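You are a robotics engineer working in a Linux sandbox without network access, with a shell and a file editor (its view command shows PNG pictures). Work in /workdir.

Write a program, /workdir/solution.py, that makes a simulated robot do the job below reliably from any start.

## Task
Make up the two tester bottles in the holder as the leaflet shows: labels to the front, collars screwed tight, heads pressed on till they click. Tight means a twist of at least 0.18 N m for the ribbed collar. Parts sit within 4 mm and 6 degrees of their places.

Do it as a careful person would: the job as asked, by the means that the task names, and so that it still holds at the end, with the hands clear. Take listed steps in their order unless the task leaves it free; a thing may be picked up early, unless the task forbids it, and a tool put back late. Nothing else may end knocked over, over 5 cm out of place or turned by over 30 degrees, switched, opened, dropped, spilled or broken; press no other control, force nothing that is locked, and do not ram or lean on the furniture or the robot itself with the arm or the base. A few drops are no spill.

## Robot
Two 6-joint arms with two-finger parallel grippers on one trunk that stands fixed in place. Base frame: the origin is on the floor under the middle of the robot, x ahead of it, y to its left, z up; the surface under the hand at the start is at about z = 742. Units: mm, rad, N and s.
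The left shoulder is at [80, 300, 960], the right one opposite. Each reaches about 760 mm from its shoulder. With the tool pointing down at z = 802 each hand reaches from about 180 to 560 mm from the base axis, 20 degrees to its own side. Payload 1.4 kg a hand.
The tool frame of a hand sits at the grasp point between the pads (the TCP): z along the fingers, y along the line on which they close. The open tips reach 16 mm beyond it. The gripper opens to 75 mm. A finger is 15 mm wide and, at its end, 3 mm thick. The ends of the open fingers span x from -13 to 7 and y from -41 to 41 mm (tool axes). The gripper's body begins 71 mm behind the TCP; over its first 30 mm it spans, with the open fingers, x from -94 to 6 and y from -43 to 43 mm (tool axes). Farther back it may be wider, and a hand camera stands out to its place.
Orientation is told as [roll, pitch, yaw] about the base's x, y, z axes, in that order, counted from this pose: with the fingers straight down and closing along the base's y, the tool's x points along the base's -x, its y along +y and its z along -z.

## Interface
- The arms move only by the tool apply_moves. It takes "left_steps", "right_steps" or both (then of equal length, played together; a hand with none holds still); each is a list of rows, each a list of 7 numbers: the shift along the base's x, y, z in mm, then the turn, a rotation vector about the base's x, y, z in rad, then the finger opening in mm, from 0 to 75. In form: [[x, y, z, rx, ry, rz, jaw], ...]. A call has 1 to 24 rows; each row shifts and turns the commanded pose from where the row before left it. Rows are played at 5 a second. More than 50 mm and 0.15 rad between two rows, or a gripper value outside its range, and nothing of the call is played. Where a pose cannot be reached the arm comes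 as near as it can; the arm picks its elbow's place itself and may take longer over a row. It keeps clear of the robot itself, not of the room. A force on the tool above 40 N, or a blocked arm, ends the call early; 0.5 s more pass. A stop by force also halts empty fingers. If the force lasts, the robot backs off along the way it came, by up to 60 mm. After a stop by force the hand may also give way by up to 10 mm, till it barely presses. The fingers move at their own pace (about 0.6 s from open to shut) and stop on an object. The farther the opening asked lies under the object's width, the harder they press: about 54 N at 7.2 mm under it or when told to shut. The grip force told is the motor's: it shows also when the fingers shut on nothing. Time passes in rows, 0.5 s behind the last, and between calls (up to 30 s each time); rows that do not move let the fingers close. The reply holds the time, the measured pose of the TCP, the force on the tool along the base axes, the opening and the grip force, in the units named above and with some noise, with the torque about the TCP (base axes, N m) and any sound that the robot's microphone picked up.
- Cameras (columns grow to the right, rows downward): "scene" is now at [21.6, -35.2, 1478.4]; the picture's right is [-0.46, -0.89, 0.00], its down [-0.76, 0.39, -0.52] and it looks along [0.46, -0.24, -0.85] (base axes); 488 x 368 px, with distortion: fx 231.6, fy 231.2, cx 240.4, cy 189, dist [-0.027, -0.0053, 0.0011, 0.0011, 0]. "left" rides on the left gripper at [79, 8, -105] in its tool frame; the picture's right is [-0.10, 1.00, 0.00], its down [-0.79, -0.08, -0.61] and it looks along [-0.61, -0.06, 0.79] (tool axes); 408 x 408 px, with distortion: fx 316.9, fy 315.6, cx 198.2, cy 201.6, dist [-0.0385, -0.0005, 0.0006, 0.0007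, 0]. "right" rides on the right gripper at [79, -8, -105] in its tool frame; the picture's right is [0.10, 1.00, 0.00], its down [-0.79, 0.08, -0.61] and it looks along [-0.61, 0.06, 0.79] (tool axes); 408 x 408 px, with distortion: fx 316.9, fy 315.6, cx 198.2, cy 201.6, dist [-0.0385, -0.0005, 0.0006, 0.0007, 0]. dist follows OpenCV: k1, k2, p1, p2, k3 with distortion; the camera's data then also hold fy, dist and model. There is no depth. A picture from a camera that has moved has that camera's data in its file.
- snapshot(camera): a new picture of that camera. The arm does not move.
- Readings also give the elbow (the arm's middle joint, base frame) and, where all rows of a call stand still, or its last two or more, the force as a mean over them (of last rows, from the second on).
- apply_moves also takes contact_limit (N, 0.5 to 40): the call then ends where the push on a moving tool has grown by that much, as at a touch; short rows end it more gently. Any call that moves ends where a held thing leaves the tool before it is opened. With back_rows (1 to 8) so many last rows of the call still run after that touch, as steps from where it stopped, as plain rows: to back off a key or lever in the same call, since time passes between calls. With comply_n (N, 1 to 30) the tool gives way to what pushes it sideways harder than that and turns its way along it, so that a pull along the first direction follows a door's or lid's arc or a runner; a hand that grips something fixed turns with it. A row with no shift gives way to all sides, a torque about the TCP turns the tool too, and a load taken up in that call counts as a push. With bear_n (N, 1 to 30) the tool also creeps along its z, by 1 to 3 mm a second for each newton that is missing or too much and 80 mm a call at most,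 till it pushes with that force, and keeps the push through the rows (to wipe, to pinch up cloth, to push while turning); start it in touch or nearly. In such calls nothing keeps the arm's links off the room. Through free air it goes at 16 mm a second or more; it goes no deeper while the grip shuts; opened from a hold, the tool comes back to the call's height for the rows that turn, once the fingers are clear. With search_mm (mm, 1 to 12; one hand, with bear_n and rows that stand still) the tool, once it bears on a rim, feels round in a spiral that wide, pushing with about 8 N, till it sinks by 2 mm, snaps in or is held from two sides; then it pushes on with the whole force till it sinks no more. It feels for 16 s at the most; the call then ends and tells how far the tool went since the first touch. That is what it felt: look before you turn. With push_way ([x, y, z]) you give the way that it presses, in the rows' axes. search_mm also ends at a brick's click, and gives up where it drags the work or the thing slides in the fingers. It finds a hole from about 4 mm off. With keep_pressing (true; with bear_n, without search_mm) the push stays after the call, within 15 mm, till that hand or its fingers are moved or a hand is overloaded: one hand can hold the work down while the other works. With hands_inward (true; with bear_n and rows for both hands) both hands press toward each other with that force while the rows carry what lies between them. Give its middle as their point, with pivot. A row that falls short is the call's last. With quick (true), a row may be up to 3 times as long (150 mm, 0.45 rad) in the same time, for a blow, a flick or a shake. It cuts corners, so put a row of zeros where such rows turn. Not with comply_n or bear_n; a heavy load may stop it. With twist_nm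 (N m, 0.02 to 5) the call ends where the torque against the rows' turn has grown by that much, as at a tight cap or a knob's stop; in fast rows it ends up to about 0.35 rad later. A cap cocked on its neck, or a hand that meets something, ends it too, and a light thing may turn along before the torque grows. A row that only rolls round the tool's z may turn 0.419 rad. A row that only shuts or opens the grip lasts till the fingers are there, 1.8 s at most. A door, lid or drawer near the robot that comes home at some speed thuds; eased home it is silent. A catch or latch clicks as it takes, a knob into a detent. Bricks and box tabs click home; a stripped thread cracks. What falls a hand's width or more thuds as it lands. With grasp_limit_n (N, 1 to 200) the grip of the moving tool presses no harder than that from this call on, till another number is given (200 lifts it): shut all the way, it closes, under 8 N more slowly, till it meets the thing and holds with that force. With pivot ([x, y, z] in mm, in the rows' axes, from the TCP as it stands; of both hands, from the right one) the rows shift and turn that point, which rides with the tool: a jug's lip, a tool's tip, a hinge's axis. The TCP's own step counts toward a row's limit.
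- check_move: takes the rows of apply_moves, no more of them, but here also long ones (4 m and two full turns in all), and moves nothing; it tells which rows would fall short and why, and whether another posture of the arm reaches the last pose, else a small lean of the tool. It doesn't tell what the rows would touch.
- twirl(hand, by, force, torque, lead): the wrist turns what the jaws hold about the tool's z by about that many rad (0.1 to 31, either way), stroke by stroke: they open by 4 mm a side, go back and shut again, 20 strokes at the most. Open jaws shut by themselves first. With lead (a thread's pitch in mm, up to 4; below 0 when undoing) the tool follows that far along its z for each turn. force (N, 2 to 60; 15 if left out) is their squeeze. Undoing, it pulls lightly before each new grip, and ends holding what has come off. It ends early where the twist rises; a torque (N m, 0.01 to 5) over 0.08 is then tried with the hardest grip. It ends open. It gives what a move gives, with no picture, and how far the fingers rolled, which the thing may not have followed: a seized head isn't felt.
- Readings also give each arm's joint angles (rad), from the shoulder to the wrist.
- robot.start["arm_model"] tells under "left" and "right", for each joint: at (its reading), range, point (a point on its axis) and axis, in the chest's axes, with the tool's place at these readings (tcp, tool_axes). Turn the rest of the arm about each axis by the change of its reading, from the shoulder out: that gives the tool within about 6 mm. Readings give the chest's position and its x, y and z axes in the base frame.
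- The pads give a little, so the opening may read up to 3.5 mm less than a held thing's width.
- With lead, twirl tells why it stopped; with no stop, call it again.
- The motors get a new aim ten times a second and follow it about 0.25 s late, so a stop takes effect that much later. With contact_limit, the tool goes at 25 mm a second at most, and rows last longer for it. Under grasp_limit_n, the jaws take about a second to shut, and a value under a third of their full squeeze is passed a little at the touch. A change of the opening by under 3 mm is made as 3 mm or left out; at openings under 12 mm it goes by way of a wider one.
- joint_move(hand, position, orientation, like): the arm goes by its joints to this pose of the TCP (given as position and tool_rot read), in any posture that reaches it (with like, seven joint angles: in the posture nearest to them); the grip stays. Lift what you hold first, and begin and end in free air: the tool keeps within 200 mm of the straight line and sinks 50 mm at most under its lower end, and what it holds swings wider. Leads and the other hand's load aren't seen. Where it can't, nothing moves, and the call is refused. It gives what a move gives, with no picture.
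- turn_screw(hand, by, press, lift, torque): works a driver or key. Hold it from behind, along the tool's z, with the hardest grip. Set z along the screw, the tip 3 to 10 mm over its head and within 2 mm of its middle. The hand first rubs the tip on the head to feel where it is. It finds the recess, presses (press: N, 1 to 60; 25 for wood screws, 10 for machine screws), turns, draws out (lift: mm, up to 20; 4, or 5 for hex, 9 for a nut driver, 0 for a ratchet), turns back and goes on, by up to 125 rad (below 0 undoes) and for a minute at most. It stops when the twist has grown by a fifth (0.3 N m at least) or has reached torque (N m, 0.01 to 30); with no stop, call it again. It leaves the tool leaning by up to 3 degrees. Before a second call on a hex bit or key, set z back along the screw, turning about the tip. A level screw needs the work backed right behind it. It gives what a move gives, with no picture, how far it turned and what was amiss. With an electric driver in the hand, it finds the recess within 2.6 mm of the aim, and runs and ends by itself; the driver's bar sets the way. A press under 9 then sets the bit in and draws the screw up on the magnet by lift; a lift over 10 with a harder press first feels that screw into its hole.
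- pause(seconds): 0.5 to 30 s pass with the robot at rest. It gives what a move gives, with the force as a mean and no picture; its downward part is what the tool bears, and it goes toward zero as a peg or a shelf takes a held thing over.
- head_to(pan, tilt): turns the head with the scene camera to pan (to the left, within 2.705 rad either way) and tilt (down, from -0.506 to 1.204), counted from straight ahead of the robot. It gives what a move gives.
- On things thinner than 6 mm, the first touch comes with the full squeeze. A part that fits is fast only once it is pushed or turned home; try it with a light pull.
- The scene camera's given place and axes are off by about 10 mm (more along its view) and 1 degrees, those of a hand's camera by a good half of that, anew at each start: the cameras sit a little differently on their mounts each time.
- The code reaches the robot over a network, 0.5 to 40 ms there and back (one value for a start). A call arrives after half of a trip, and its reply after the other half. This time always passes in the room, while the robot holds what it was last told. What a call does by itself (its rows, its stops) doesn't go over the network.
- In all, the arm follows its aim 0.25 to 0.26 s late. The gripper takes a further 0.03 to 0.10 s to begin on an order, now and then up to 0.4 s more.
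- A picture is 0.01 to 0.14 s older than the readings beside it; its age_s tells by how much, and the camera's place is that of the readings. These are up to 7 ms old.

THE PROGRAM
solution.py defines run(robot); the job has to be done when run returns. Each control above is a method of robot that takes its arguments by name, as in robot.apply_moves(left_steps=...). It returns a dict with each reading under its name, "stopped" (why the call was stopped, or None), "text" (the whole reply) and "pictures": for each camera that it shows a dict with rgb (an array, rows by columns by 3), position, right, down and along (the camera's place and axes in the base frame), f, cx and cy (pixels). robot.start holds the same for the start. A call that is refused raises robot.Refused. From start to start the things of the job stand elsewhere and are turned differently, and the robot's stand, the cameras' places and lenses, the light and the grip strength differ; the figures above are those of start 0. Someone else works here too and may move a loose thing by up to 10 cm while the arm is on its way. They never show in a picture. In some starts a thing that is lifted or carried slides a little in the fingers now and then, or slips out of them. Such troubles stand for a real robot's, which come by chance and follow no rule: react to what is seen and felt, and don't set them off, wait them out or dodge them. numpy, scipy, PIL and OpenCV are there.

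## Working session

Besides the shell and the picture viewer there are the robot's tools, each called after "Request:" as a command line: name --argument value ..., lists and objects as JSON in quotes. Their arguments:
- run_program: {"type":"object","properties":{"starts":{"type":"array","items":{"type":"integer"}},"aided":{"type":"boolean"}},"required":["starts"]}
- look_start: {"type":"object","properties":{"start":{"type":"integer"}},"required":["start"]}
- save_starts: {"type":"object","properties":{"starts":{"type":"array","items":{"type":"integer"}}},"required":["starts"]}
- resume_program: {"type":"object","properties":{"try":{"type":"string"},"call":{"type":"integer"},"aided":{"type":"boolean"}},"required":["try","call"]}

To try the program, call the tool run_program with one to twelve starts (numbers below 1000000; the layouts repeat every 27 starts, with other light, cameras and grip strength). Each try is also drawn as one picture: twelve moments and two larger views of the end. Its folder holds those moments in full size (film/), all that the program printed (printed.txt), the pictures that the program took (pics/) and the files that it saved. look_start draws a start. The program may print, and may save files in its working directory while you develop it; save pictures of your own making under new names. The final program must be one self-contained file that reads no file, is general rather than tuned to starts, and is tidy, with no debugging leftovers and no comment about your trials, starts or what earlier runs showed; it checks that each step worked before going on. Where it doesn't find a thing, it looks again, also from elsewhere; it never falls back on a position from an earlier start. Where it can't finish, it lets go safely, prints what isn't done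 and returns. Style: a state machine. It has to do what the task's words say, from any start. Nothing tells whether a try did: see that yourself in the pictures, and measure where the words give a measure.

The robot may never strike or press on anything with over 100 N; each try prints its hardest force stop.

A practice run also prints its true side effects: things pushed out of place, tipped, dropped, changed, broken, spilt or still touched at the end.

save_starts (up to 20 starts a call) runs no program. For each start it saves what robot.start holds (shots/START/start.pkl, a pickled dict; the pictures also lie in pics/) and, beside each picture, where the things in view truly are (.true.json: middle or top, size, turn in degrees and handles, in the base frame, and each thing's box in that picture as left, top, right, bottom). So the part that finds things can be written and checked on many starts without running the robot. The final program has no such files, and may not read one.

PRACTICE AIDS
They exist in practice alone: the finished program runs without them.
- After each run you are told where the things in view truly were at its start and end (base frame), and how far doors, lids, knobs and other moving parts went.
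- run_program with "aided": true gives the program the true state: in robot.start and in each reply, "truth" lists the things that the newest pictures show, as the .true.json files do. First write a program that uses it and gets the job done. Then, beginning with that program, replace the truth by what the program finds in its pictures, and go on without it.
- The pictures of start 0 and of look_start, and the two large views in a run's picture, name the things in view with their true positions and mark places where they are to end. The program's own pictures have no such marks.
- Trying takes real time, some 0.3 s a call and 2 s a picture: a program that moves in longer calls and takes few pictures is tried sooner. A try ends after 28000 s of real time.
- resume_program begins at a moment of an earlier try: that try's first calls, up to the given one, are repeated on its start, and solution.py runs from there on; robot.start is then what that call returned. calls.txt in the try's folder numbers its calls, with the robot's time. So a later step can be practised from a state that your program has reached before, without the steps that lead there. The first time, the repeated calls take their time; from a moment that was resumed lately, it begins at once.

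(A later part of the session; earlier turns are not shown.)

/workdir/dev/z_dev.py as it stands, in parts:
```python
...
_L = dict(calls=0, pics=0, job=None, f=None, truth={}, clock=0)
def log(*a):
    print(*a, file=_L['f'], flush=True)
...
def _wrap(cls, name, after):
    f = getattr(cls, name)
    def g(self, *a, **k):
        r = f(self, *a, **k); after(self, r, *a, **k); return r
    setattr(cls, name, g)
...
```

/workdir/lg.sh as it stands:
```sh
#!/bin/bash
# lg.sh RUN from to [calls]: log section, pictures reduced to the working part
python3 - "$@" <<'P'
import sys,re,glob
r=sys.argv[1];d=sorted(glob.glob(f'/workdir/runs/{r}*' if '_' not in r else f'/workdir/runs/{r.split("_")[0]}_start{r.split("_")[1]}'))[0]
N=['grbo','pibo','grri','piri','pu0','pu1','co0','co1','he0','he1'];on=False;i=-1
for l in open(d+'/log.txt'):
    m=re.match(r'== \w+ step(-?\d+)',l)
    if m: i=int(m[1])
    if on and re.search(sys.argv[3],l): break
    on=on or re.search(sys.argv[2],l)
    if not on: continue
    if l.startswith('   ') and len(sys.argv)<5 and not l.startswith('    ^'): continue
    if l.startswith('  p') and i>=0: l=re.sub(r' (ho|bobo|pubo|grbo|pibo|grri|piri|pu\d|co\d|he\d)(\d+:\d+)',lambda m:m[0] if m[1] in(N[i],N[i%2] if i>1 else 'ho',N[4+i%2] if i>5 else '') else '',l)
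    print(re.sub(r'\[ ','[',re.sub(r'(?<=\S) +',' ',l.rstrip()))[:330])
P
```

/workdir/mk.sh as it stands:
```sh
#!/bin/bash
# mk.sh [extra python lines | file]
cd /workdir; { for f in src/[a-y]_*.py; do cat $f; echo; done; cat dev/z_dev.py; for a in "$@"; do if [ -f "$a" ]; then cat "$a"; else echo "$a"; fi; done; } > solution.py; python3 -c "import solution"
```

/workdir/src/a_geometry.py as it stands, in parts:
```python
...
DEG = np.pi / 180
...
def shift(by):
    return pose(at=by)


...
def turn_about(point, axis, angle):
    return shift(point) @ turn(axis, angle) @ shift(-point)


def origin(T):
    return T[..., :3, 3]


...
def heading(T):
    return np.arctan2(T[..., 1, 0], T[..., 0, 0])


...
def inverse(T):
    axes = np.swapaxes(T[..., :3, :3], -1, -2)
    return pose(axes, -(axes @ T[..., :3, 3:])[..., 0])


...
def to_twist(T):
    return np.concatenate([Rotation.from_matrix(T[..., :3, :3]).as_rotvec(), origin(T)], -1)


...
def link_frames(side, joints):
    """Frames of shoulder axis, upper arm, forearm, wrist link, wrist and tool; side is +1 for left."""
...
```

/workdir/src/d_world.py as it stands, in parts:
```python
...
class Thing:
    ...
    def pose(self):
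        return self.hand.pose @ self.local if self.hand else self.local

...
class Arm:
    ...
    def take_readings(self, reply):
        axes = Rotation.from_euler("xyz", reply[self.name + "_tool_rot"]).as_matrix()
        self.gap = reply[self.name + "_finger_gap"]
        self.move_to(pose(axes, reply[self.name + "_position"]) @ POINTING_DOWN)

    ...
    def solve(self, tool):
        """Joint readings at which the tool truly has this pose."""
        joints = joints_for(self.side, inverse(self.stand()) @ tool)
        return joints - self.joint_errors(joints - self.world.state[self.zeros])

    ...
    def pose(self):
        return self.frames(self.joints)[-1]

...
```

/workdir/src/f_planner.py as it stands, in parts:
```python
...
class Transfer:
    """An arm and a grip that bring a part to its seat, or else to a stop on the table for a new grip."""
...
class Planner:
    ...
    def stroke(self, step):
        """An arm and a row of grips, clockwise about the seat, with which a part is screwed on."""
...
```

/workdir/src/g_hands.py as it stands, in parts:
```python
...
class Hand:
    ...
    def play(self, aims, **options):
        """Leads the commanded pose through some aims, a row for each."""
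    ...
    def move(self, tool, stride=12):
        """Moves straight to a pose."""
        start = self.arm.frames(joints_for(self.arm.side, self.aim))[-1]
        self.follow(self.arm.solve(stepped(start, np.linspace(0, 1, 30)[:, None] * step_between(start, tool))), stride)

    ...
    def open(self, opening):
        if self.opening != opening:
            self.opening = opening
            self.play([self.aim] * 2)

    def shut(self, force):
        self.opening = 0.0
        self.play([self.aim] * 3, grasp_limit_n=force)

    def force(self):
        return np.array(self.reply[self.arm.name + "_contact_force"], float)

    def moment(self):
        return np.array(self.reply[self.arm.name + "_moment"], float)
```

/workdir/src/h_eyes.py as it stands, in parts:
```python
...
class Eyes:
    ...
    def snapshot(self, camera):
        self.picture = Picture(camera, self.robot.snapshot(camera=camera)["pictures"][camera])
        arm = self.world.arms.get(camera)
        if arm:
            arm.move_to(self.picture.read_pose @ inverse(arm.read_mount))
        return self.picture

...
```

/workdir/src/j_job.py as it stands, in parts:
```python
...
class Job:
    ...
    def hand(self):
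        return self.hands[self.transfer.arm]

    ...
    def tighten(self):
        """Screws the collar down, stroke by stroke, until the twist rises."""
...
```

```bash
cd /workdir && ./lg.sh 015 '==' zzz | cut -c1-220; grep -E "twist_nm|leant" runs/015_start3/log.txt | sed -E 's/ +/ /g' | cut -c1-220
```

```text
== INSERT step6 collar call286 cpu0
  p1 r grbo171:89 pu0120:75 co0158:92 seat[0.8 0.2 49. ] ax[0.2 -0.2] btilt0.1 inhand[-0.4 -0.1 6.5] a[-28.5 -0.1] T[-2.7 1.5 7.5]/1 T[-3.9 1.2 6.5]
  p2 l grbo211:87 pu071:79 co057:91 seat[0.8 0.2 49. ] ax[0.3 -0.2] btilt0.1 inhand[-0.4 -0.1 6.5] a[-28.6 -0.2] T[-2.8 1.5 7.4]/1 T[-3.9 1.2 6.4]
  p3 r grbo228:90 pu096:84 co0144:88 seat[-0.1 -0.1 28.8] ax[-0.2 -0.3] btilt0.1 inhand[-0.4 -0.1 6.6] a[-28.4 -0.1] T[-2.5 1. 6.9] T[-3.6 1.1 6.1]
  p4 l grbo211:87 pu050:74 co052:84 seat[-0.4 -0.3 29. ] ax[-0. -0.2] btilt0.1 inhand[-0.2 -0.1 6.3] a[-28.6 -0.2] T[-2.8 0.9 7. ] T[-3.7 1.1 6. ]
  p4 l co047:79 seat[-0.5 -0.6 29.1] ax[0.6 0.8] btilt0.1 inhand[-0.2 -0.1 6.2] a[-29.5 0.3] T[-2.8 0.8 7.1] T[-3.7 1.1 6. ]
  p5 r grbo225:93 pu061:95 co0129:89 seat[0.5 0.4 7.4] ax[-0.1 -0.3] btilt0.1 inhand[-0.3 -0. 6.4] a[-28.5 -0. ] T[-3.1 1.6 6.8] T[-3.8 1.1 6.4]
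  p6 l grbo181:87 co041:86 seat[0.2 0.2 7.5] ax[0. -0.1] btilt0.1 inhand[-0.1 -0. 6.2] a[-28.7 0. ] T[-3.2 1.4 6.8] T[-3.7 1.1 6.3]
== RELEASE step6 collar call295 cpu3
  p7 r grbo161:93 pu058:92 co0117:86 seat[0.2 0.2 6. ] ax[-0.1 -0. ] btilt0.1 T[-3.1 1.5 6.3] T[-3.5 1.1 6.4]
  p8 l grbo180:87 pu027:93 co072:84 seat[0. 0.1 6.2] ax[-0.1 -0.1] btilt0.1 T[-3.3 1.3 6.8] T[-3.5 1.2 6.6]
== CHOOSE step6 collar call299 cpu4
== TIGHTEN step6 collar call299 cpu4
  p9 l grbo39:86 pu054:89 co0111:89 seat[0. 0.1 6.3] ax[-0.2 -0.1] btilt0.1 T[-3.2 1.3 7.1] T[-3.4 1.2 6.9]
  p10 l grbo192:92 pu054:88 co0135:81 seat[-0. 0.1 6.3] ax[-0.1 -0.1] btilt0.1 T[-3.3 1.3 7.7] T[-3.6 1.2 7.5]
!! Trouble the left arm stopped in row 18 (left hand): the torque grew by the amount asked; the commanded pose is now the measured one
  p11 l grbo101:91 pu066:89 co0114:93 seat[0. 0.1 0. ] ax[-0. 0.3] btilt0.1 T[-3.8 0.5 7.2] T[-4. 0.3 7.2]
== CHOOSE step6 collar call334 cpu6
== PICK step7 collar call334 cpu6
  p12 r pibo36:98 co1142:77 T[-4.6 -0.1 7.4] T[-4.2 0.9 7.2]
  p13 r pibo24:99 co1151:81 T[-4.6 -0.1 7.3] T[-4.2 0.8 7.1]
  p14 r pibo7:100 co1156:83 T[-4.4 -0.1 7.2] T[-4.1 0.7 7. ]
  p15 r pibo17:100 co1153:89 inhand[-1.7 0. 6.3] a[-28.5 -1.3] T[-4. 0.6 7.3] T[-4. 0.7 6.9]
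== ALIGN step7 collar call347 cpu7
  p16 l pibo209:84 pu183:78 co156:88 seat[-0.2 -0.8 63.7] ax[0. -0.] btilt0.2 inhand[-1.6 0. 6.2] a[-28.6 -1.3] T[-3.8 0.8 8.1]/1 T[-4.2 0.4 7.4]
  p17 r pibo133:86 pu1143:80 co1157:91 seat[0.8 -0.9 63.3] ax[0. 0.9] btilt0.2 inhand[-1.6 0.1 6.3] a[-28.9 -0.5] T[-3.2 0.9 8.1]/1 T[-4.5 0.4 7.7]
  p18 l pibo208:84 pu183:78 co153:91 seat[0.2 -1.2 63.6] ax[0.2 0.8] btilt0.2 inhand[-1.2 0. 5.8] a[-29. -0.6] T[-3.7 0.3 8.5]/1 T[-4.5 0.2 7.8]
  p19 r pibo155:85 pu1131:78 co1156:92 seat[0.1 0.6 55. ] ax[-0.1 0.7] btilt0.2 inhand[-1.3 0. 5.8] a[-29.1 -0.2] T[-4. 0.1 8.9]/1 T[-4.6 0.1 8. ]
  p20 l pibo207:84 pu183:75 co154:87 seat[-0.3 0.5 55.2] ax[0.1 0.5] btilt0.2 inhand[-1.1 -0. 5.5] a[-29.2 -0.4] T[-4.4 -0.3 9.2]/1 T[-4.6 -0.1 8. ]
== INSERT step7 collar call359 cpu10
  p21 r pibo176:86 pu1115:82 co1156:88 seat[0.5 0.7 48. ] ax[-0.1 0.1] btilt0.2 inhand[-1.1 0. 5.6] a[-29.3 -0.3] T[-3.8 -0.2 9. ]/1 T[-4.7 -0.1 8. ]
  p22 l pibo207:84 pu169:75 co151:80 seat[0.3 0.6 48.1] ax[-0.1 0.1] btilt0.2 inhand[-1. -0. 5.5] a[-29.3 -0.3] T[-4. -0.4 9.1]/1 T[-4.8 -0.3 8. ]
  p22 l co152:79 seat[0.2 0.7 48.3] ax[-0.5 -0.2] btilt0.2 inhand[-0.9 0. 5.3] a[-28.9 -0.5] T[-4.1 -0.4 9.2]/1 T[-4.8 -0.3 8. ]
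  p23 r pibo225:91 pu192:71 co1143:90 seat[-1.1 0.4 31. ] ax[-0.1 -0.1] btilt0.2 inhand[-1.1 0. 5.6] a[-29.3 -0.5] T[-4.5 0.3 9. ]/1 T[-4.9 -0.2 8. ]
  p24 l pibo206:84 pu151:73 co146:84 seat[-1.3 0.2 31.1] ax[-0.1 -0. ] btilt0.2 inhand[-0.9 -0. 5.4] a[-29.4 -0.4] T[-4.8 -0. 9.1]/1 T[-4.9 -0.4 8. ]
  p24 l co146:82 seat[-1. -0.2 31.2] ax[-0.8 0.3] btilt0.2 inhand[-0.9 -0.3 5.3] a[-28.9 0.1] T[-4.6 -0.3 9.2]/1 T[-4.9 -0.4 8. ]
  p25 r pibo238:90 pu164:64 co1124:92 seat[0.9 0.8 6.1] ax[-0.2 0.6] btilt0.2 inhand[-1.1 0.1 5.7] a[-29.5 0.2] T[-4.7 -0.1 9.1] T[-5.9 -0.2 9. ]
  p26 l pibo180:74 co140:76 seat[0.6 0.7 6.2] ax[-0. 0.6] btilt0.2 inhand[-0.9 0.1 5.5] a[-29.7 0.1] T[-5. -0.3 9.1] T[-6. -0.2 8.9]
  p26 l co139:81 seat[0. -0.1 6. ] ax[2.2 2. ] btilt0.2 inhand[-0.5 -0.3 5.6] a[-31.9 0.5] T[-5.2 -0.8 8.8] T[-6. -0.2 8.9]
== RELEASE step7 collar call368 cpu13
  p27 r pibo160:96 pu155:48 co1116:85 seat[0.5 -0.1 5.9] ax[-0.1 -0.1] btilt0.2 T[-5.1 -0.2 9. ] T[-6. -0.2 9. ]
  p28 l pibo179:84 pu123:83 co170:80 seat[0.2 -0.2 6.2] ax[-0. -0.1] btilt0.2 T[-5.6 -0.3 9.4] T[-6.3 -0.2 9.3]
== CHOOSE step7 collar call372 cpu14
== TIGHTEN step7 collar call372 cpu14
  p29 r pibo117:70 pu153:37 co1111:94 seat[0.1 -0.2 6.2] ax[0. -0.3] btilt0.2 T[-5.6 -0.2 9.4] T[-6.1 -0.1 9.2]
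  p30 r pibo160:73 pu160:45 co1122:86 seat[0.1 -0.2 6.3] ax[-0. -0.2] btilt0.2 T[-5.6 -0.3 9.7] T[-6.1 -0.2 9.4]
!! Trouble the right arm stopped in row 18 (right hand): the torque grew by the amount asked; the commanded pose is now the measured one
  p31 r pibo155:99 pu166:86 co1109:81 seat[0.1 0.2 0.1] ax[-0. 0.1] btilt0.2 T[-4.3 -0.8 9.6] T[-4.9 -0.9 9.4]
== CHOOSE step7 collar call407 cpu17
== PICK step8 head call407 cpu17
  p32 r he0103:86 T[-6.4 -0.8 9.2] T[-3.6 -0.1 9.1]
  p33 r he0105:86 T[-5.3 -0.5 8.9] T[-3.1 0.4 8.7]
  p34 r he0121:74 T[-5.2 -0.4 8.9] T[-3. 0.5 8.7]
  p35 r he0115:88 inhand[-1.3 0.2 6.2] a[-28.7 0.8] T[-1.2 0.6 8. ] T[-2.7 0.9 8.5]
== ALIGN step8 head call420 cpu18
  p36 l grbo153:95 pu043:72 he066:84 seat[0.6 -1.4 23. ] ax[-0. -0.5] yaw0.7 btilt0.6 inhand[-0.3 0.1 4.9] a[-28.9 0.7] T[-1.2 0.4 9.2]/1 T[-2.9 0.9 9.2]
  p37 r grbo36:92 pu070:73 he0115:89 seat[0.3 0. 22.6] ax[0.3 -0.2] yaw0.7 btilt0.6 inhand[-0.2 0.2 4.9] a[-29.2 0.9] T[-1.5 2. 8.9]/1 T[-2.9 0.9 9.3]
  p38 l grbo154:95 pu043:75 he064:84 seat[-0.1 -0.1 22.8] ax[0.3 -0.2] yaw0.8 btilt0.6 inhand[0. 0.2 4.5] a[-29.2 0.9] T[-2. 1.9 9.6]/1 T[-3.1 1. 9.7]
  p38 l he063:85 seat[0.2 -0.5 23.4] ax[-1. 0.] yaw0.1 btilt0.6 inhand[-0.1 -0.2 4. ] a[-28.2 1.4] T[-2. 1.7 9.8]/1 T[-3.1 1. 9.7]
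  p39 r grbo54:89 pu072:74 he0115:83 seat[1.2 -0.2 14.6] ax[0.3 -0.1] yaw-0.0 btilt0.6 inhand[-0. 0.2 4.8] a[-29.3 1. ] T[-1.7 2. 9.5]/1 T[-3.1 1. 9.8]
  p39 r he0113:85 seat[4. 0.1 13.8] ax[-0.8 1.1] yaw-0.5 btilt0.6 inhand[-1.8 0.4 6.8] a[-28.6 2.3] T[0.8 2.7 8.4]/1 T[-3.1 1. 9.8]
  p40 l grbo153:95 pu043:70 he062:82 seat[0.9 -0.3 14.9] ax[0.3 -0.1] yaw0.0 btilt0.6 inhand[0.1 0.2 4.5] a[-29.4 0.9] T[-2.1 2. 10.2]/1 T[-3.1 1.1 10.2]
  p40 l he060:86 seat[1.2 -0.7 15.6] ax[-1.1 -0.4] yaw-0.8 btilt0.6 inhand[-0.1 -0.2 3.8] a[-28.1 0.9] T[-2.1 1.8 10.5]/1 T[-3.1 1.1 10.2]
  p41 r grbo79:91 pu068:82 he0116:85 seat[0.1 0.4 12.2] ax[1.1 0.6] yaw0.5 btilt0.6 inhand[0.1 0.2 4.5] a[-29.2 1.1] T[-2.6 1.8 10.5]/1 T[-3.1 1.1 10.1]
  p42 l grbo153:95 pu043:65 he061:79 seat[-0.1 0.4 12.4] ax[1.1 0.5] yaw0.5 btilt0.6 inhand[0.1 0.2 4.3] a[-29.2 0.9] T[-2.9 1.7 11.2]/1 T[-3.2 1.1 10.6]
  p42 l he059:84 seat[0.3 0.1 12.9] ax[0. -0.2] yaw-0.6 btilt0.6 inhand[-0.1 -0.3 3.8] a[-28.2 0.4] T[-2.8 1.6 11.4]/1 T[-3.2 1.1 10.6]
== INSERT step8 head call437 cpu22
end calls437 pics42 cpu22
 c307 t372 l n23 d[ 7.3 11.5 -2.5] r[ 2.8 -3.2 -109.9] j0 {'twist_nm': 0.5} -> [445.1 -31.8 932.3] F[-6.6 3.5 1.4] M[0.05, 0.03, 0.06] g30.1/43.3 
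 c311 t385 l n23 d[ 6.3 9.4 -1.5] r[ 2.9 -3.5 -110.2] j0 {'twist_nm': 0.5} -> [447. -32.1 931.1] F[ 3.6 -2.6 0.3] M[-0.04, -0.06, 0.08] g30.0/44.3 
 c315 t396 l n23 d[ 6.3 9.3 -2.2] r[ 2.9 -3.6 -110.2] j0 {'twist_nm': 0.5} -> [446.4 -31.1 930.6] F[-5.3 0.6 -0.2] M[-0.1, -0.03, 0.06] g30.0/44.1 
 c319 t408 l n23 d[ 6.6 9.1 -1.8] r[ 2.9 -3.6 -110.1] j0 {'twist_nm': 0.5} -> [446.9 -31.6 928.3] F[-8.1 2.2 0.5] M[0.0, -0.02, 0.08] g30.1/44.4 
 c323 t421 l n23 d[ 6.3 9.3 -1.6] r[ 2.9 -3.5 -110.2] j0 {'twist_nm': 0.5} -> [447.3 -32.7 929.3] F[-2.9 -0.5 -0.4] M[-0.13, -0.03, 0.08] g30.1/43.9 
 c327 t432 l n23 d[ 6.4 9.1 -1.8] r[ 2.9 -3.6 -110.2] j0 {'twist_nm': 0.5} -> [446.5 -31.3 927.7] F[-2.8 -0.5 -0.3] M[-0.08, -0.03, 0.08] g30.4/43.7 
 c331 t444 l n23 d[ 6.1 9.1 -1.4] r[ 2.9 -3.5 -110.2] j0 {'twist_nm': 0.5} -> [445.3 -32.6 929.1] F[ 3.1 -2.6 1.2] M[0.07, 0.06, 0.0] g29.8/41.0 stopped in row 18 (left hand): the torque grew by the amount asked; the com
 c380 t509 r n23 d[-1.1 7.9 -1.4] r[ -2. -0.2 -109.9] j0 {'twist_nm': 0.5} -> [ 446.5 -129.1 925.5] F[-2.1 -2.2 -1.2] M[0.02, -0.04, 0.04] g30.4/43.5 
 c384 t521 r n23 d[-0.6 7. -1.7] r[ -1.8 -0.1 -110.1] j0 {'twist_nm': 0.5} -> [ 447.7 -130.7 925.2] F[-1.1 -2.4 -0.3] M[0.03, -0.05, 0.07] g30.1/43.7 
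 c388 t532 r n23 d[-0.5 7.4 -1.9] r[ -1.7 -0.1 -110.1] j0 {'twist_nm': 0.5} -> [ 447.2 -131. 925.3] F[-2.5 -1.9 1.2] M[-0.06, 0.05, 0.07] g30.1/44.6 
 c392 t544 r n23 d[-0.6 7. -1.4] r[ -1.7 -0.2 -110.2] j0 {'twist_nm': 0.5} -> [ 448. -130.5 925.1] F[-3.7 -4.5 0.3] M[0.04, -0.03, 0.08] g29.8/43.9 
 c396 t556 r n23 d[-0.9 6.9 -1.6] r[ -1.7 -0.1 -110.1] j0 {'twist_nm': 0.5} -> [ 447.6 -131.1 922.9] F[2. 0.7 0.2] M[-0.06, -0.03, 0.03] g30.0/44.3 
 c400 t567 r n23 d[-0.8 7.3 -1.6] r[ -1.7 -0.2 -110.2] j0 {'twist_nm': 0.5} -> [ 446.9 -131.1 922.7] F[-2.1 -3.3 0. ] M[-0.04, -0.04, 0.08] g30.0/44.4 
 c404 t578 r n23 d[-0.9 6.9 -1.3] r[ -1.8 -0.1 -110.1] j0 {'twist_nm': 0.5} -> [ 448.2 -130.8 921.9] F[1.9 0.3 2.3] M[-0.02, 0.11, 0.01] g29.8/43.5 stopped in row 18 (right hand): the torque grew by the amount asked; the
```

```bash
cd /workdir && cat > dev/e8.py <<'E'
RESUME='/workdir/runs/015_start3/st/c299_TIGHTEN.job'
def EXPERIMENT(job):
    def tr(what):
        job.eyes.snapshot('left');log('S',what,job.hand.arm.gap,f'h{heading(job.hand.arm.pose)/DEG:.0f}',job.hand.moment()[2],[(x['yaw'],x['centre'][2]) for x in _L['truth'] if abs(x['centre'][1]+33)<10 and x['name'][:7] in('green b','ribbed ')])
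    for n in('shut','twist','open'): _wrap(Hand,n,lambda s,r,*a,n=n,**k:tr(f'{n} {r}'))
    job.tighten();job.step.proud=0;job.tighten();job.tighten();job.tighten()
E
./mk.sh dev/e8.py
```

```text
(no output)
```

Request:
resume_program --try "015_start3" --call 299 --aided true

```text
start 3: the program ran to its end; ended at 482 s after 96 calls; force stops 0; side effects: none; picture: runs/016_start3/film.png
truly, at the start (base frame, mm): green bottle middle [513.0, 99.0, 837.0], turned -90.0 degrees; green neck ring middle [457.0, 159.0, 763.0], turned 156.0 degrees; pump middle [523.0, -308.0, 862.0], turned -90.0 degrees; pink bottle middle [513.0, 199.0, 837.0], turned -90.0 degrees; pink neck ring middle [415.0, 93.0, 763.0], turned -1.0 degrees; ribbed collar middle [435.0, -264.0, 767.0], turned -90.0 degrees; pump head middle [422.0, -366.0, 768.0], turned -90.0 degrees; ribbed collar middle [435.0, -316.0, 767.0], turned -90.0 degrees; pump head middle [421.0, -416.0, 768.0], turned -90.0 degrees; pump board middle [475.0, -343.0, 833.0], turned -90.0 degrees; bottle board middle [473.0, 149.0, 753.0], turned -90.0 degrees; bottle holder middle [443.0, -83.0, 775.0], turned -89.0 degrees; orange towel middle [667.0, 377.0, 775.0], its own corners [[717.0, 260.0, 750.0], [622.0, 385.0, 752.0], [707.0, 418.0, 786.0], [704.0, 301.0, 791.0]], 17% lying open; teal t-shirt middle [704.0, -541.0, 777.0], its own corners (two of the hem, then the upper outer ends) [[768.0, -558.0, 750.0], [737.0, -471.0, 750.0], [706.0, -445.0, 750.0], [750.0, -622.0, 750.0]], the middle of its top edge [604.0, -523.0, 751.0], 20% lying open; tester leaflet middle [751.0, -16.0, 881.0], turned -90.0 degrees
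truly, at the end (base frame, mm): green bottle middle [447.0, -33.0, 841.0], turned -88.0 degrees; green neck ring middle [448.0, -33.0, 895.0], turned 127.0 degrees; pump middle [447.0, -34.0, 866.0], turned -54.0 degrees; pink bottle middle [449.0, -133.0, 841.0], turned -88.0 degrees; pink neck ring middle [448.0, -132.0, 895.0], turned -30.0 degrees; pump middle [448.0, -132.0, 866.0], turned -59.0 degrees; ribbed collar middle [435.0, -264.0, 767.0], turned -90.0 degrees; pump head middle [422.0, -366.0, 768.0], turned -90.0 degrees; ribbed collar middle [447.0, -33.0, 916.0], turned 165.0 degrees; pump head middle [421.0, -416.0, 768.0], turned -90.0 degrees; bottle holder middle [443.0, -83.0, 775.0], turned -89.0 degrees; bottle board middle [473.0, 149.0, 753.0], turned -90.0 degrees; tester leaflet middle [751.0, -16.0, 881.0], turned -90.0 degrees; pump board middle [475.0, -343.0, 833.0], turned -90.0 degrees
```

```bash
cd /workdir && d=$(ls -d runs/* | tail -1); echo $d; grep -E "^(S|Trace)" $d/log.txt | sed -E 's/ +/ /g' | cut -c1-260; grep -iE "sound|crack|click|hear|leant" $d/log.txt | cut -c1-300
```

```text
runs/016_start3
S open None 48.8 h-170 0.03 [(-89.0, 841.0), (-131.0, 922.0)]
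S shut None 30.1 h-170 0.02 [(-89.0, 841.0), (-131.0, 922.0)]
S twist False 30.1 h81 0.08 [(-91.0, 841.0), (120.0, 921.0)]
S open None 48.1 h81 0.0 [(-90.0, 841.0), (120.0, 921.0)]
S shut None 30.0 h-170 0.01 [(-90.0, 841.0), (120.0, 921.0)]
S twist False 30.0 h80 0.04 [(-90.0, 842.0), (10.0, 921.0)]
S open None 48.0 h80 -0.02 [(-90.0, 841.0), (10.0, 920.0)]
S shut None 30.0 h-170 -0.03 [(-90.0, 841.0), (10.0, 920.0)]
S twist False 30.0 h80 0.01 [(-91.0, 841.0), (-100.0, 919.0)]
S open None 48.0 h80 -0.01 [(-91.0, 841.0), (-100.0, 919.0)]
S shut None 30.1 h-170 0.02 [(-90.0, 841.0), (-99.0, 920.0)]
S twist False 30.1 h80 0.06 [(-90.0, 841.0), (151.0, 918.0)]
S open None 48.1 h80 0.0 [(-90.0, 841.0), (151.0, 918.0)]
S shut None 30.1 h-170 0.01 [(-90.0, 841.0), (152.0, 918.0)]
S twist False 30.1 h80 0.01 [(-90.0, 842.0), (42.0, 918.0)]
S open None 48.1 h80 -0.03 [(-90.0, 841.0), (42.0, 917.0)]
S shut None 30.4 h-170 -0.01 [(-90.0, 841.0), (42.0, 917.0)]
S twist False 30.3 h80 0.09 [(-91.0, 842.0), (-68.0, 917.0)]
S open None 48.3 h80 0.01 [(-90.0, 841.0), (-68.0, 916.0)]
S shut None 30.4 h-170 -0.03 [(-90.0, 841.0), (-67.0, 916.0)]
S twist True 30.0 h109 0.05 [(-90.0, 841.0), (-145.0, 916.0)]
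S open None 47.9 h109 0.01 [(-89.0, 841.0), (-130.0, 916.0)]
S open None 47.9 h-171 -0.06 [(-89.0, 841.0), (-130.0, 916.0)]
S shut None 30.1 h-170 -0.03 [(-89.0, 841.0), (-130.0, 916.0)]
S twist True 30.3 h132 -0.01 [(-88.0, 841.0), (172.0, 915.0)]
S open None 48.3 h132 0.02 [(-89.0, 841.0), (172.0, 916.0)]
S open None 48.3 h-171 0.0 [(-89.0, 841.0), (172.0, 916.0)]
S shut None 31.3 h-171 0.01 [(-89.0, 841.0), (171.0, 915.0)]
S twist True 31.3 h-174 -0.16 [(-86.0, 841.0), (169.0, 915.0)]
S open None 48.3 h-174 -0.02 [(-87.0, 841.0), (169.0, 916.0)]
S open None 48.3 h-170 -0.02 [(-87.0, 841.0), (169.0, 916.0)]
S shut None 31.0 h-171 0.0 [(-87.0, 841.0), (169.0, 916.0)]
S twist True 31.0 h-175 0.01 [(-87.0, 841.0), (165.0, 916.0)]
S open None 48.1 h-176 -0.02 [(-88.0, 841.0), (165.0, 916.0)]
```

```bash
cd /workdir && cat > dev/e9.py <<'E'
RESUME='/workdir/runs/015_start3/st/c299_TIGHTEN.job'
def EXPERIMENT(job):
    st,w=job.step,job.world;_L['calls']=395
    for a,h in job.hands.items(): a.take_readings(job.robot.start);h.aim=a.read_pose;h.opening=48
    arm,tools=job.planner.stroke(st);h=job.hands[arm];job.transfer=Transfer(arm,None);c=origin(st.goal);base=tools[0]
    h.move(base);S=dict(a=0)
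    def go(by,deg,**o):
        a0=S['a'];S['a']+=by;n=int(np.ceil(abs(by)/deg))+1
        J=arm.solve(np.array([turn_about(c,Z,a*DEG)@base for a in np.linspace(a0,S['a'],n)]))
        try: h.play(link_frames(arm.side,J[1:])[-1],**o)
        except Trouble: S['a']=to_twist(arm.pose@inverse(base))[2]/DEG;return 'stop'
    def tr():
        T=job.robot._r.snapshot(camera='left')['truth'];_L['calls']+=1
        d={x['name'][:4]:x['yaw'] for x in T if abs(x['centre'][1]+33)<10 and 'ring' not in x['name']}
        return f"{(d['ribb']+60)%360-420:.0f}/{d['gree']:.0f}/{d.get('pump',0):.0f}"
    def steps(n,by):
        o=[]
        for _ in range(n): go(by,9);o.append(f'{tr()}:{h.moment()[2]}')
        log('S',by,' '.join(o))
    def regrip(to): h.open(48);log('S open',tr());go(to-S['a']+.01,8);h.shut(45);log('S shut',arm.gap,tr())
    regrip(-80)
    steps(12,1.5);regrip(-80);steps(14,5);regrip(0)
    steps(26,-2);regrip(-80);steps(10,1.5);regrip(-80);go(40,5);regrip(0)
    for th,sp in((.2,1),(.3,1),(.5,1),(.3,2.5),(.5,2.5),(.3,5),(.5,5)):
        r=go(-100,sp,twist_nm=th);log('S run',th,sp,r,tr(),h.moment()[2]);regrip(-90);go(50,5);regrip(0)
    h.open(48)
E
./mk.sh dev/e9.py
```

```text
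(no output)
```

Request:
resume_program --try "016_start3" --call 395 --aided true

```text
start 3: the program ran to its end; ended at 661 s after 247 calls; force stops 0; side effects: none; picture: runs/017_start3/film.png
truly, at the start (base frame, mm): green bottle middle [513.0, 99.0, 837.0], turned -90.0 degrees; green neck ring middle [457.0, 159.0, 763.0], turned 156.0 degrees; pump middle [523.0, -308.0, 862.0], turned -90.0 degrees; pink bottle middle [513.0, 199.0, 837.0], turned -90.0 degrees; pink neck ring middle [415.0, 93.0, 763.0], turned -1.0 degrees; ribbed collar middle [435.0, -264.0, 767.0], turned -90.0 degrees; pump head middle [422.0, -366.0, 768.0], turned -90.0 degrees; ribbed collar middle [435.0, -316.0, 767.0], turned -90.0 degrees; pump head middle [421.0, -416.0, 768.0], turned -90.0 degrees; pump board middle [475.0, -343.0, 833.0], turned -90.0 degrees; bottle board middle [473.0, 149.0, 753.0], turned -90.0 degrees; bottle holder middle [443.0, -83.0, 775.0], turned -89.0 degrees; orange towel middle [667.0, 377.0, 775.0], its own corners [[717.0, 260.0, 750.0], [622.0, 385.0, 752.0], [707.0, 418.0, 786.0], [704.0, 301.0, 791.0]], 17% lying open; teal t-shirt middle [704.0, -541.0, 777.0], its own corners (two of the hem, then the upper outer ends) [[768.0, -558.0, 750.0], [737.0, -471.0, 750.0], [706.0, -445.0, 750.0], [750.0, -622.0, 750.0]], the middle of its top edge [604.0, -523.0, 751.0], 20% lying open; tester leaflet middle [751.0, -16.0, 881.0], turned -90.0 degrees
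truly, at the end (base frame, mm): green bottle middle [442.0, -32.0, 841.0], turned -87.0 degrees; green neck ring middle [441.0, -33.0, 895.0], turned 177.0 degrees; pump middle [441.0, -32.0, 866.0], turned -43.0 degrees; pink bottle middle [448.0, -132.0, 841.0], turned -86.0 degrees; pink neck ring middle [447.0, -131.0, 895.0], turned -28.0 degrees; pump middle [447.0, -131.0, 866.0], turned -57.0 degrees; ribbed collar middle [435.0, -264.0, 767.0], turned -90.0 degrees; pump head middle [422.0, -366.0, 768.0], turned -90.0 degrees; ribbed collar middle [442.0, -32.0, 916.0], turned -64.0 degrees; pump head middle [421.0, -416.0, 768.0], turned -90.0 degrees; bottle holder middle [440.0, -83.0, 775.0], turned -87.0 degrees; bottle board middle [473.0, 149.0, 753.0], turned -90.0 degrees; tester leaflet middle [751.0, -16.0, 881.0], turned -90.0 degrees; pump board middle [475.0, -343.0, 833.0], turned -90.0 degrees
```

```bash
cd /workdir && d=$(ls -d runs/* | tail -1); echo $d; grep -E "^(S|Trace)" $d/log.txt | sed -E 's/ +/ /g' | cut -c1-760; grep -iE "sound|crack|click|hear|leant" $d/log.txt | cut -c1-300
```

```text
runs/017_start3
S open -195/-88/-54
S shut 31.0 -195/-88/-54
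S 1.5 -194/-87/-53:-0.1 -194/-86/-52:-0.26 -193/-86/-52:-0.54 -193/-86/-52:-0.56 -193/-86/-52:-0.55 -193/-86/-52:-0.56 -193/-86/-52:-0.48 -193/-86/-52:-0.34 -193/-86/-52:-0.31 -193/-86/-52:-0.26 -193/-86/-52:-0.13 -193/-86/-52:-0.16
S open -193/-86/-52
S shut 31.0 -194/-88/-53
S 5 -192/-86/-51:-0.63 -192/-86/-51:-0.55 -192/-86/-52:-0.3 -192/-86/-52:-0.25 -192/-86/-51:-0.74 -191/-85/-51:-0.96 -191/-85/-51:-0.91 -191/-85/-51:-0.69 -191/-85/-51:-0.74 -191/-86/-51:-0.42 -192/-86/-52:-0.21 -191/-86/-51:-0.61 -190/-85/-51:-0.63 -190/-85/-50:-0.8
S open -191/-87/-52
S shut 31.0 -191/-87/-52
S -2 -193/-89/-54:0.06 -195/-90/-55:0.21 -196/-91/-56:0.51 -196/-91/-56:0.57 -196/-91/-56:0.5 -196/-91/-56:0.58 -196/-91/-56:0.48 -196/-91/-56:0.35 -196/-91/-56:0.32 -195/-90/-55:0.22 -195/-90/-55:0.17 -195/-90/-55:0.29 -195/-90/-55:0.4 -196/-91/-56:0.44 -196/-91/-56:0.65 -196/-91/-56:0.62 -196/-91/-56:0.69 -196/-91/-56:0.76 -196/-91/-56:0.74 -196/-91/-56:0.72 -196/-91/-56:0.67 -196/-91/-56:0.59 -196/-91/-56:0.5 -196/-91/-56:0.43 -195/-90/-55:0.37 -195/-90/-55:0.26
S open -194/-89/-54
S shut 31.0 -193/-89/-54
S 1.5 -192/-87/-52:-0.08 -191/-87/-52:-0.15 -191/-86/-51:-0.22 -190/-86/-51:-0.53 -190/-86/-51:-0.53 -190/-86/-50:-0.63 -190/-86/-50:-0.49 -189/-86/-50:-0.55 -189/-86/-50:-0.51 -189/-86/-50:-0.42
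S open -190/-86/-51
S shut 30.9 -190/-87/-52
S open -189/-86/-51
S shut 31.0 -189/-86/-51
S run 0.2 1 stop -193/-90/-55 0.04
S open -193/-90/-55
S shut 30.4 -193/-90/-54
S open -186/-85/-50
S shut 31.0 -186/-85/-50
S run 0.3 1 stop -190/-89/-53 0.02
S open -190/-89/-53
S shut 30.1 -188/-87/-51
S open -184/-85/-49
S shut 30.9 -184/-85/-49
S run 0.5 1 stop -188/-89/-53 0.03
S open -188/-89/-52
S shut 30.1 -187/-88/-52
S open -182/-86/-50
S shut 30.9 -182/-86/-50
S run 0.3 2.5 stop -185/-88/-52 0.0
S open -185/-88/-52
S shut 30.4 -183/-87/-51
S open -179/-85/-48
S shut 30.6 -179/-85/-48
S run 0.5 2.5 stop -183/-89/-52 0.08
S open -183/-89/-52
S shut 30.6 -181/-87/-50
S open -143/-85/-48
S shut 30.4 -143/-85/-48
S run 0.3 5 stop -148/-87/-50 -0.01
S open -148/-88/-51
S shut 30.4 -147/-87/-50
S open -102/-85/-48
S shut 30.1 -102/-86/-48
S run 0.5 5 stop -146/-87/-50 0.0
S open -146/-87/-50
S shut 30.4 -112/-87/-44
S open -64/-87/-43
S shut 29.8 -64/-87/-43
```

```bash
cd /workdir && cat > dev/e9.py <<'E'
RESUME='/workdir/runs/015_start3/st/c299_TIGHTEN.job'
def EXPERIMENT(job):
    st,w=job.step,job.world;_L['calls']=329
    for a,h in job.hands.items(): a.take_readings(job.robot.start);h.aim=a.read_pose;h.opening=48
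    arm,tools=job.planner.stroke(st);h=job.hands[arm];job.transfer=Transfer(arm,None);c=origin(st.goal);base=tools[0]
    h.move(base);S=dict(a=0);rng=np.random.default_rng(1)
    def go(by,deg,**o):
        a0=S['a'];S['a']+=by;n=int(np.ceil(abs(by)/deg))+1
        J=arm.solve(np.array([turn_about(c,Z,a*DEG)@base for a in np.linspace(a0,S['a'],n)]))
        try: h.play(link_frames(arm.side,J[1:])[-1],**o)
        except Trouble: S['a']=to_twist(arm.pose@inverse(base))[2]/DEG;return 'stop'
    def tr():
        T=job.robot._r.snapshot(camera='left')['truth'];_L['calls']+=1
        d={x['name'][:4]:x['yaw'] for x in T if abs(x['centre'][1]+33)<10 and 'ring' not in x['name']}
        S['y']=-((d['ribb']-d['gree']-90+20)%360-380)-128
        return f"{S['y']:.0f}/{d.get('pump',0)-d['gree']:.0f}"
    def regrip(to): h.open(48);go(to-S['a']+.01,8);h.shut(45)
    for k in range(16):
        h.shut(45);o=['AB'[k%2],tr(),go(-105-S['a'],5,twist_nm=(.5,.15)[k%2]),tr()]
        if k%2:
            for i in range(20):
                go(-2,9);o.append(h.moment()[2])
                if h.moment()[2]>.5: break
            o.append(tr())
        o.append(f'g{arm.gap}');h.open(48);o+=['open',tr()];go(-100-S['a']+.01,8);job.robot._r.pause(seconds=3);o+=['wait',tr()];h.shut(45);o+=['shut',tr()]
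        log('S',*o)
        go(min(S['y']+35,95),5);h.open(48);go(-rng.uniform(0,25)-S['a'],8)
E
./mk.sh dev/e9.py; sed -n 328,331p runs/015_start3/calls.txt; grep -E "c329|c330" runs/015_start3/log.txt | cut -c1-120
```

```text
328 433.5 s apply_moves
329 437.2 s apply_moves
330 438.9 s apply_moves
331 443.7 s apply_moves
   c329 t437 l n16 d[-6.7 -9.5  1.1] r[ -2.8   3.7 110.2] j48  -> [440.8 -39.1 928. ] F[-3.1  5.8 -1.4] M[-0.05, -0.07, 
   c330 t439 l n3 d[0. 0. 0.] r[0. 0. 0.] j0 {'grasp_limit_n': 45} -> [440.5 -39.2 927.6] F[ 0.1 -0.1 -0.4] M[-0.03, -0.
```

Request:
resume_program --try "015_start3" --call 329 --aided true

```text
start 3: the program ran to its end; ended at 767 s after 283 calls; force stops 0; side effects: none; picture: runs/018_start3/film.png
truly, at the start (base frame, mm): green bottle middle [513.0, 99.0, 837.0], turned -90.0 degrees; green neck ring middle [457.0, 159.0, 763.0], turned 156.0 degrees; pump middle [523.0, -308.0, 862.0], turned -90.0 degrees; pink bottle middle [513.0, 199.0, 837.0], turned -90.0 degrees; pink neck ring middle [415.0, 93.0, 763.0], turned -1.0 degrees; ribbed collar middle [435.0, -264.0, 767.0], turned -90.0 degrees; pump head middle [422.0, -366.0, 768.0], turned -90.0 degrees; ribbed collar middle [435.0, -316.0, 767.0], turned -90.0 degrees; pump head middle [421.0, -416.0, 768.0], turned -90.0 degrees; pump board middle [475.0, -343.0, 833.0], turned -90.0 degrees; bottle board middle [473.0, 149.0, 753.0], turned -90.0 degrees; bottle holder middle [443.0, -83.0, 775.0], turned -89.0 degrees; orange towel middle [667.0, 377.0, 775.0], its own corners [[717.0, 260.0, 750.0], [622.0, 385.0, 752.0], [707.0, 418.0, 786.0], [704.0, 301.0, 791.0]], 17% lying open; teal t-shirt middle [704.0, -541.0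, 777.0], its own corners (two of the hem, then the upper outer ends) [[768.0, -558.0, 750.0], [737.0, -471.0, 750.0], [706.0, -445.0, 750.0], [750.0, -622.0, 750.0]], the middle of its top edge [604.0, -523.0, 751.0], 20% lying open; tester leaflet middle [751.0, -16.0, 881.0], turned -90.0 degrees
truly, at the end (base frame, mm): green bottle middle [447.0, -33.0, 841.0], turned -87.0 degrees; green neck ring middle [446.0, -33.0, 895.0], turned 121.0 degrees; pump middle [447.0, -33.0, 866.0], turned -32.0 degrees; pink bottle middle [449.0, -133.0, 841.0], turned -88.0 degrees; pink neck ring middle [448.0, -132.0, 895.0], turned -30.0 degrees; pump middle [448.0, -132.0, 866.0], turned -59.0 degrees; ribbed collar middle [435.0, -264.0, 767.0], turned -90.0 degrees; pump head middle [422.0, -366.0, 768.0], turned -90.0 degrees; ribbed collar middle [447.0, -33.0, 916.0], turned -92.0 degrees; pump head middle [421.0, -416.0, 768.0], turned -90.0 degrees; bottle holder middle [443.0, -83.0, 775.0], turned -89.0 degrees; bottle board middle [473.0, 149.0, 753.0], turned -90.0 degrees; tester leaflet middle [751.0, -16.0, 881.0], turned -90.0 degrees; pump board middle [475.0, -343.0, 833.0], turned -90.0 degrees
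```

```bash
cd /workdir && d=$(ls -d runs/* | tail -1); echo $d; grep -E "^(S|Trace)" $d/log.txt | sed -E 's/ +/ /g' | cut -c1-760; grep -iE "sound|crack|click|hear|leant" $d/log.txt | cut -c1-300
```

```text
runs/018_start3
S A -60/35 stop 18/36 g30.0 open 18/36 wait 18/36 shut 18/36
S B -32/36 stop 13/35 0.02 0.12 0.39 0.57 15/35 g31.0 open 14/36 wait 14/36 shut 14/36
S A -31/36 stop 19/36 g30.1 open 19/35 wait 19/35 shut 19/35
S B -33/36 stop 9/36 0.09 0.24 0.33 0.53 14/35 g30.9 open 7/37 wait 7/37 shut 7/37
S A -33/37 stop 18/37 g30.1 open 5/46 wait 5/46 shut -2/47
S B -30/46 stop 10/46 0.26 0.41 0.42 0.5 0.55 17/46 g30.8 open 17/46 wait 17/46 shut 17/46
S A -31/46 stop 18/46 g31.0 open 19/46 wait 19/46 shut 19/46
S B -32/45 stop 12/46 0.06 0.33 0.3 0.17 0.22 0.21 0.43 0.42 0.52 16/45 g30.0 open 17/45 wait 17/45 shut 17/45
S A -33/46 stop 18/45 g31.0 open 18/45 wait 18/45 shut 18/45
S B -32/45 stop 10/45 0.04 0.32 0.3 0.51 14/45 g31.0 open 14/44 wait 14/44 shut 14/44
S A -31/45 stop 19/45 g30.4 open 19/45 wait 19/45 shut 19/45
S B -32/45 stop 9/45 0.32 0.3 0.31 0.35 0.33 0.41 0.18 0.21 0.15 0.37 0.46 0.53 18/44 g29.8 open 17/44 wait 17/44 shut 17/44
S A -33/45 stop 17/44 g31.0 open 11/47 wait 11/47 shut 11/47
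S B -31/47 stop 9/47 0.23 0.33 0.4 0.46 0.47 0.51 17/46 g31.0 open -4/54 wait -4/54 shut -3/54
S A -34/54 stop 20/54 g30.0 open 19/54 wait 19/54 shut 19/54
S B -32/54 stop 9/54 0.18 0.38 0.4 0.44 0.44 0.55 18/53 g31.0 open 10/55 wait 10/55 shut 11/55
```

```bash
cd /workdir && python3 - <<'E'
import re
L=[re.sub(' +',' ',l.strip()) for l in open('runs/018_start3/log.txt') if l.startswith(('   c','S'))]
for i,l in enumerate(L):
    if l[0]=='S':
        j=i-3
        print(l.split(' g')[0].split()[-1],l.split('open')[1].split()[0],'|',L[j-1].split('->')[1][:75],'|',L[j].split('->')[1][:22])
E
python3 - <<'E'
s=open('/workdir/dev/e9.py').read()
s=s[:s.index('    for k in range(16)')]+'''    for k in range(36):
        v='CDE'[k%3]
        h.shut(45);o=[v,go(-105-S['a'],5,twist_nm=.75 if v=='D' else .5),tr(),f'g{arm.gap}']
        if v=='C':
            for f in(20,8,3): h.shut(f);o+=[h.reply['left_finger_force'],tr()]
            h.open(35)
        if v=='E':
            h.play([shift(-2*Z)@h.aim,shift(-5*Z)@h.aim]);o+=[h.force()[2],tr()]
        h.open(48);o+=['open',tr()];go(-100-S['a']+.01,8);h.shut(45)
        log('S',*o)
        go(min(S['y']+25,95),5);h.open(48);go(-rng.uniform(0,25)-S['a'],8)
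'''
open('/workdir/dev/e9.py','w').write(s)
E
./mk.sh dev/e9.py
```

```text
18/36 18/36 |  [444.5 -32.3 929. ] F[ 2.3 -1.4 -0.7] M[-0.02, 0.03, 0.0] g30.0/41.1 stopp |  [444.3 -32.3 928.2] F
15/35 14/36 |  [443.8 -33.1 931.9] F[ 3.3 -3.5 1. ] M[0.06, -0.05, 0.57] g31.0/44.1 |  [443.9 -32.6 931.6] F
19/36 19/35 |  [444.6 -31.1 930.4] F[ 2.6 -1.6 1. ] M[-0.01, 0.06, 0.0] g30.1/40.9 stoppe |  [443.5 -31. 929.3] F[
14/35 7/37 |  [442.3 -33.4 932. ] F[-2.1 0.5 -2.9] M[-0.11, -0.3, 0.53] g30.9/45.0 |  [442.4 -33.4 931.5] F
18/37 5/46 |  [445. -32.3 930. ] F[ 2.6 -1.5 2.4] M[0.13, 0.08, -0.01] g30.1/40.8 stoppe |  [444.6 -31.9 929.1] F
17/46 17/46 |  [443.5 -33.1 930.6] F[-5.4 2.9 0.6] M[-0.1, -0.19, 0.55] g30.8/44.2 |  [442.8 -33.5 930.5] F
18/46 19/46 |  [443.4 -33.2 931.3] F[ 2.7 -0.2 2.2] M[0.14, 0.04, 0.01] g31.0/44.3 stoppe |  [443.2 -32.6 930.1] F
16/45 17/45 |  [444.9 -31.8 930.3] F[-2.9 -1.2 0. ] M[0.03, -0.05, 0.52] g30.0/39.8 |  [444.9 -31.8 930.9] F
18/45 18/45 |  [443.5 -32.5 931.7] F[ 2.2 -0.6 0.2] M[0.03, 0.05, 0.01] g31.0/44.0 stoppe |  [443.3 -32.4 930.7] F
14/45 14/44 |  [442.7 -33. 930.3] F[-6. 2.7 -1.9] M[-0.17, -0.23, 0.51] g31.0/43.2 |  [442.7 -32.5 930. ] F
19/45 19/45 |  [443.2 -33.7 931. ] F[ 0.9 -0.2 -0.1] M[-0.06, -0.04, 0.01] g30.4/44.5 sto |  [443.2 -33.6 931. ] F
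18/44 17/44 |  [445.6 -31.8 930.8] F[-4.3 -0.3 -0.3] M[-0.1, -0.08, 0.53] g29.8/38.7 |  [445.8 -32.3 931.2] F
17/44 11/47 |  [443.5 -32.9 931.5] F[ 2. -1.5 0.5] M[0.02, 0.04, 0.04] g31.0/43.9 stopped |  [443.3 -33.2 931.5] F
17/46 -4/54 |  [443.7 -32.5 930.7] F[ 1. -3. -0.7] M[-0.06, -0.23, 0.51] g31.0/44.3 |  [442.1 -33.1 931.1] F
20/54 19/54 |  [445.4 -33.6 930.5] F[ 3.1 -2.1 3. ] M[0.16, 0.04, -0.05] g30.0/39.2 stopp |  [445. -32.7 928.8] F[
18/53 10/55 |  [443.5 -32.5 930.6] F[-3.9 1.5 -1.7] M[-0.15, -0.26, 0.55] g31.0/43.5 |  [442.3 -33.9 930.8] F
```

Request:
resume_program --try "015_start3" --call 329 --aided true

```text
start 3: the program ran to its end; ended at 1022 s after 469 calls; force stops 0; side effects: none; picture: runs/019_start3/film.png
truly, at the start (base frame, mm): green bottle middle [513.0, 99.0, 837.0], turned -90.0 degrees; green neck ring middle [457.0, 159.0, 763.0], turned 156.0 degrees; pump middle [523.0, -308.0, 862.0], turned -90.0 degrees; pink bottle middle [513.0, 199.0, 837.0], turned -90.0 degrees; pink neck ring middle [415.0, 93.0, 763.0], turned -1.0 degrees; ribbed collar middle [435.0, -264.0, 767.0], turned -90.0 degrees; pump head middle [422.0, -366.0, 768.0], turned -90.0 degrees; ribbed collar middle [435.0, -316.0, 767.0], turned -90.0 degrees; pump head middle [421.0, -416.0, 768.0], turned -90.0 degrees; pump board middle [475.0, -343.0, 833.0], turned -90.0 degrees; bottle board middle [473.0, 149.0, 753.0], turned -90.0 degrees; bottle holder middle [443.0, -83.0, 775.0], turned -89.0 degrees; orange towel middle [667.0, 377.0, 775.0], its own corners [[717.0, 260.0, 750.0], [622.0, 385.0, 752.0], [707.0, 418.0, 786.0], [704.0, 301.0, 791.0]], 17% lying open; teal t-shirt middle [704.0, -541.0, 777.0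], its own corners (two of the hem, then the upper outer ends) [[768.0, -558.0, 750.0], [737.0, -471.0, 750.0], [706.0, -445.0, 750.0], [750.0, -622.0, 750.0]], the middle of its top edge [604.0, -523.0, 751.0], 20% lying open; tester leaflet middle [751.0, -16.0, 881.0], turned -90.0 degrees
truly, at the end (base frame, mm): green bottle middle [447.0, -33.0, 841.0], turned -87.0 degrees; green neck ring middle [446.0, -33.0, 895.0], turned 119.0 degrees; pump middle [446.0, -34.0, 866.0], turned 125.0 degrees; pink bottle middle [449.0, -133.0, 841.0], turned -88.0 degrees; pink neck ring middle [448.0, -132.0, 895.0], turned -30.0 degrees; pump middle [448.0, -132.0, 866.0], turned -59.0 degrees; ribbed collar middle [435.0, -264.0, 767.0], turned -90.0 degrees; pump head middle [422.0, -366.0, 768.0], turned -90.0 degrees; ribbed collar middle [447.0, -33.0, 916.0], turned -103.0 degrees; pump head middle [421.0, -416.0, 768.0], turned -90.0 degrees; bottle holder middle [443.0, -83.0, 775.0], turned -89.0 degrees; bottle board middle [473.0, 149.0, 753.0], turned -90.0 degrees; tester leaflet middle [751.0, -16.0, 881.0], turned -90.0 degrees; pump board middle [475.0, -343.0, 833.0], turned -90.0 degrees
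```

```bash
cd /workdir && d=$(ls -d runs/* | tail -1); echo $d; grep -E "^(S|Trace)" $d/log.txt | sed -E 's/ +/ /g' | cut -c1-760 | sort -s -k2,2; grep -iE "sound|crack|click|hear|leant" $d/log.txt | cut -c1-300
```

```text
runs/019_start3
S C stop 19/35 g30.0 23.1 18/36 6.5 18/36 6.6 18/36 open 18/36
S C stop 18/57 g30.0 23.3 18/56 6.9 18/57 7.2 18/57 open 17/57
S C stop 19/59 g30.4 23.2 19/59 7.3 19/59 6.7 19/59 open 19/60
S C stop 19/92 g30.8 23.6 19/91 7.9 19/91 5.8 19/91 open 19/92
S C stop 18/103 g30.8 23.4 18/103 7.7 18/103 5.6 18/103 open 18/103
S C stop 19/103 g30.1 23.3 19/103 7.2 19/103 6.8 19/103 open 19/103
S C stop 19/107 g30.4 23.6 19/107 7.4 19/107 7.7 19/107 open 19/107
S C stop 18/107 g31.0 24.1 18/107 7.8 18/107 6.3 18/107 open 18/108
S C stop 24/128 g29.8 23.5 24/128 6.6 24/128 6.8 24/128 open -32/165
S C stop 20/175 g30.8 23.6 20/175 7.7 20/175 6.4 21/175 open 21/175
S C stop 18/186 g31.0 23.6 18/186 8.2 18/186 5.7 18/186 open 18/186
S C stop 18/195 g31.0 23.3 18/195 7.9 18/195 6.6 18/195 open 11/197
S D stop 24/36 g30.8 open -16/57
S D stop 24/56 g31.0 open 17/59
S D stop 27/59 g30.0 open -29/92
S D stop 25/91 g30.0 open -7/105
S D stop 27/103 g30.1 open 27/103
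S D stop 25/103 g30.6 open 26/103
S D stop 25/107 g30.0 open 25/107
S D stop 25/108 g30.1 open 19/109
S D stop 25/164 g30.0 open 15/174
S D stop 24/175 g29.8 open 0/181
S D stop 24/187 g30.6 open 12/193
S D stop 28/196 g30.1 open -10/212
S E stop 18/56 g31.0 3.8 17/57 open 17/57
S E stop 18/59 g30.3 4.1 19/59 open 18/60
S E stop 18/92 g30.8 4.0 18/92 open 18/91
S E stop 18/104 g31.0 3.1 18/104 open 18/105
S E stop 18/103 g30.9 1.9 18/103 open 18/103
S E stop 18/103 g30.0 1.1 11/106 open -4/109
S E stop 19/108 g30.1 6.8 19/107 open 19/107
S E stop 18/108 g30.8 1.7 9/122 open -5/128
S E stop 18/175 g31.0 3.6 18/175 open 18/175
S E stop 19/187 g30.4 2.6 19/187 open 19/187
S E stop 18/192 g30.0 3.2 18/192 open 12/197
S E stop 19/211 g30.8 4.6 19/211 open 19/211
```

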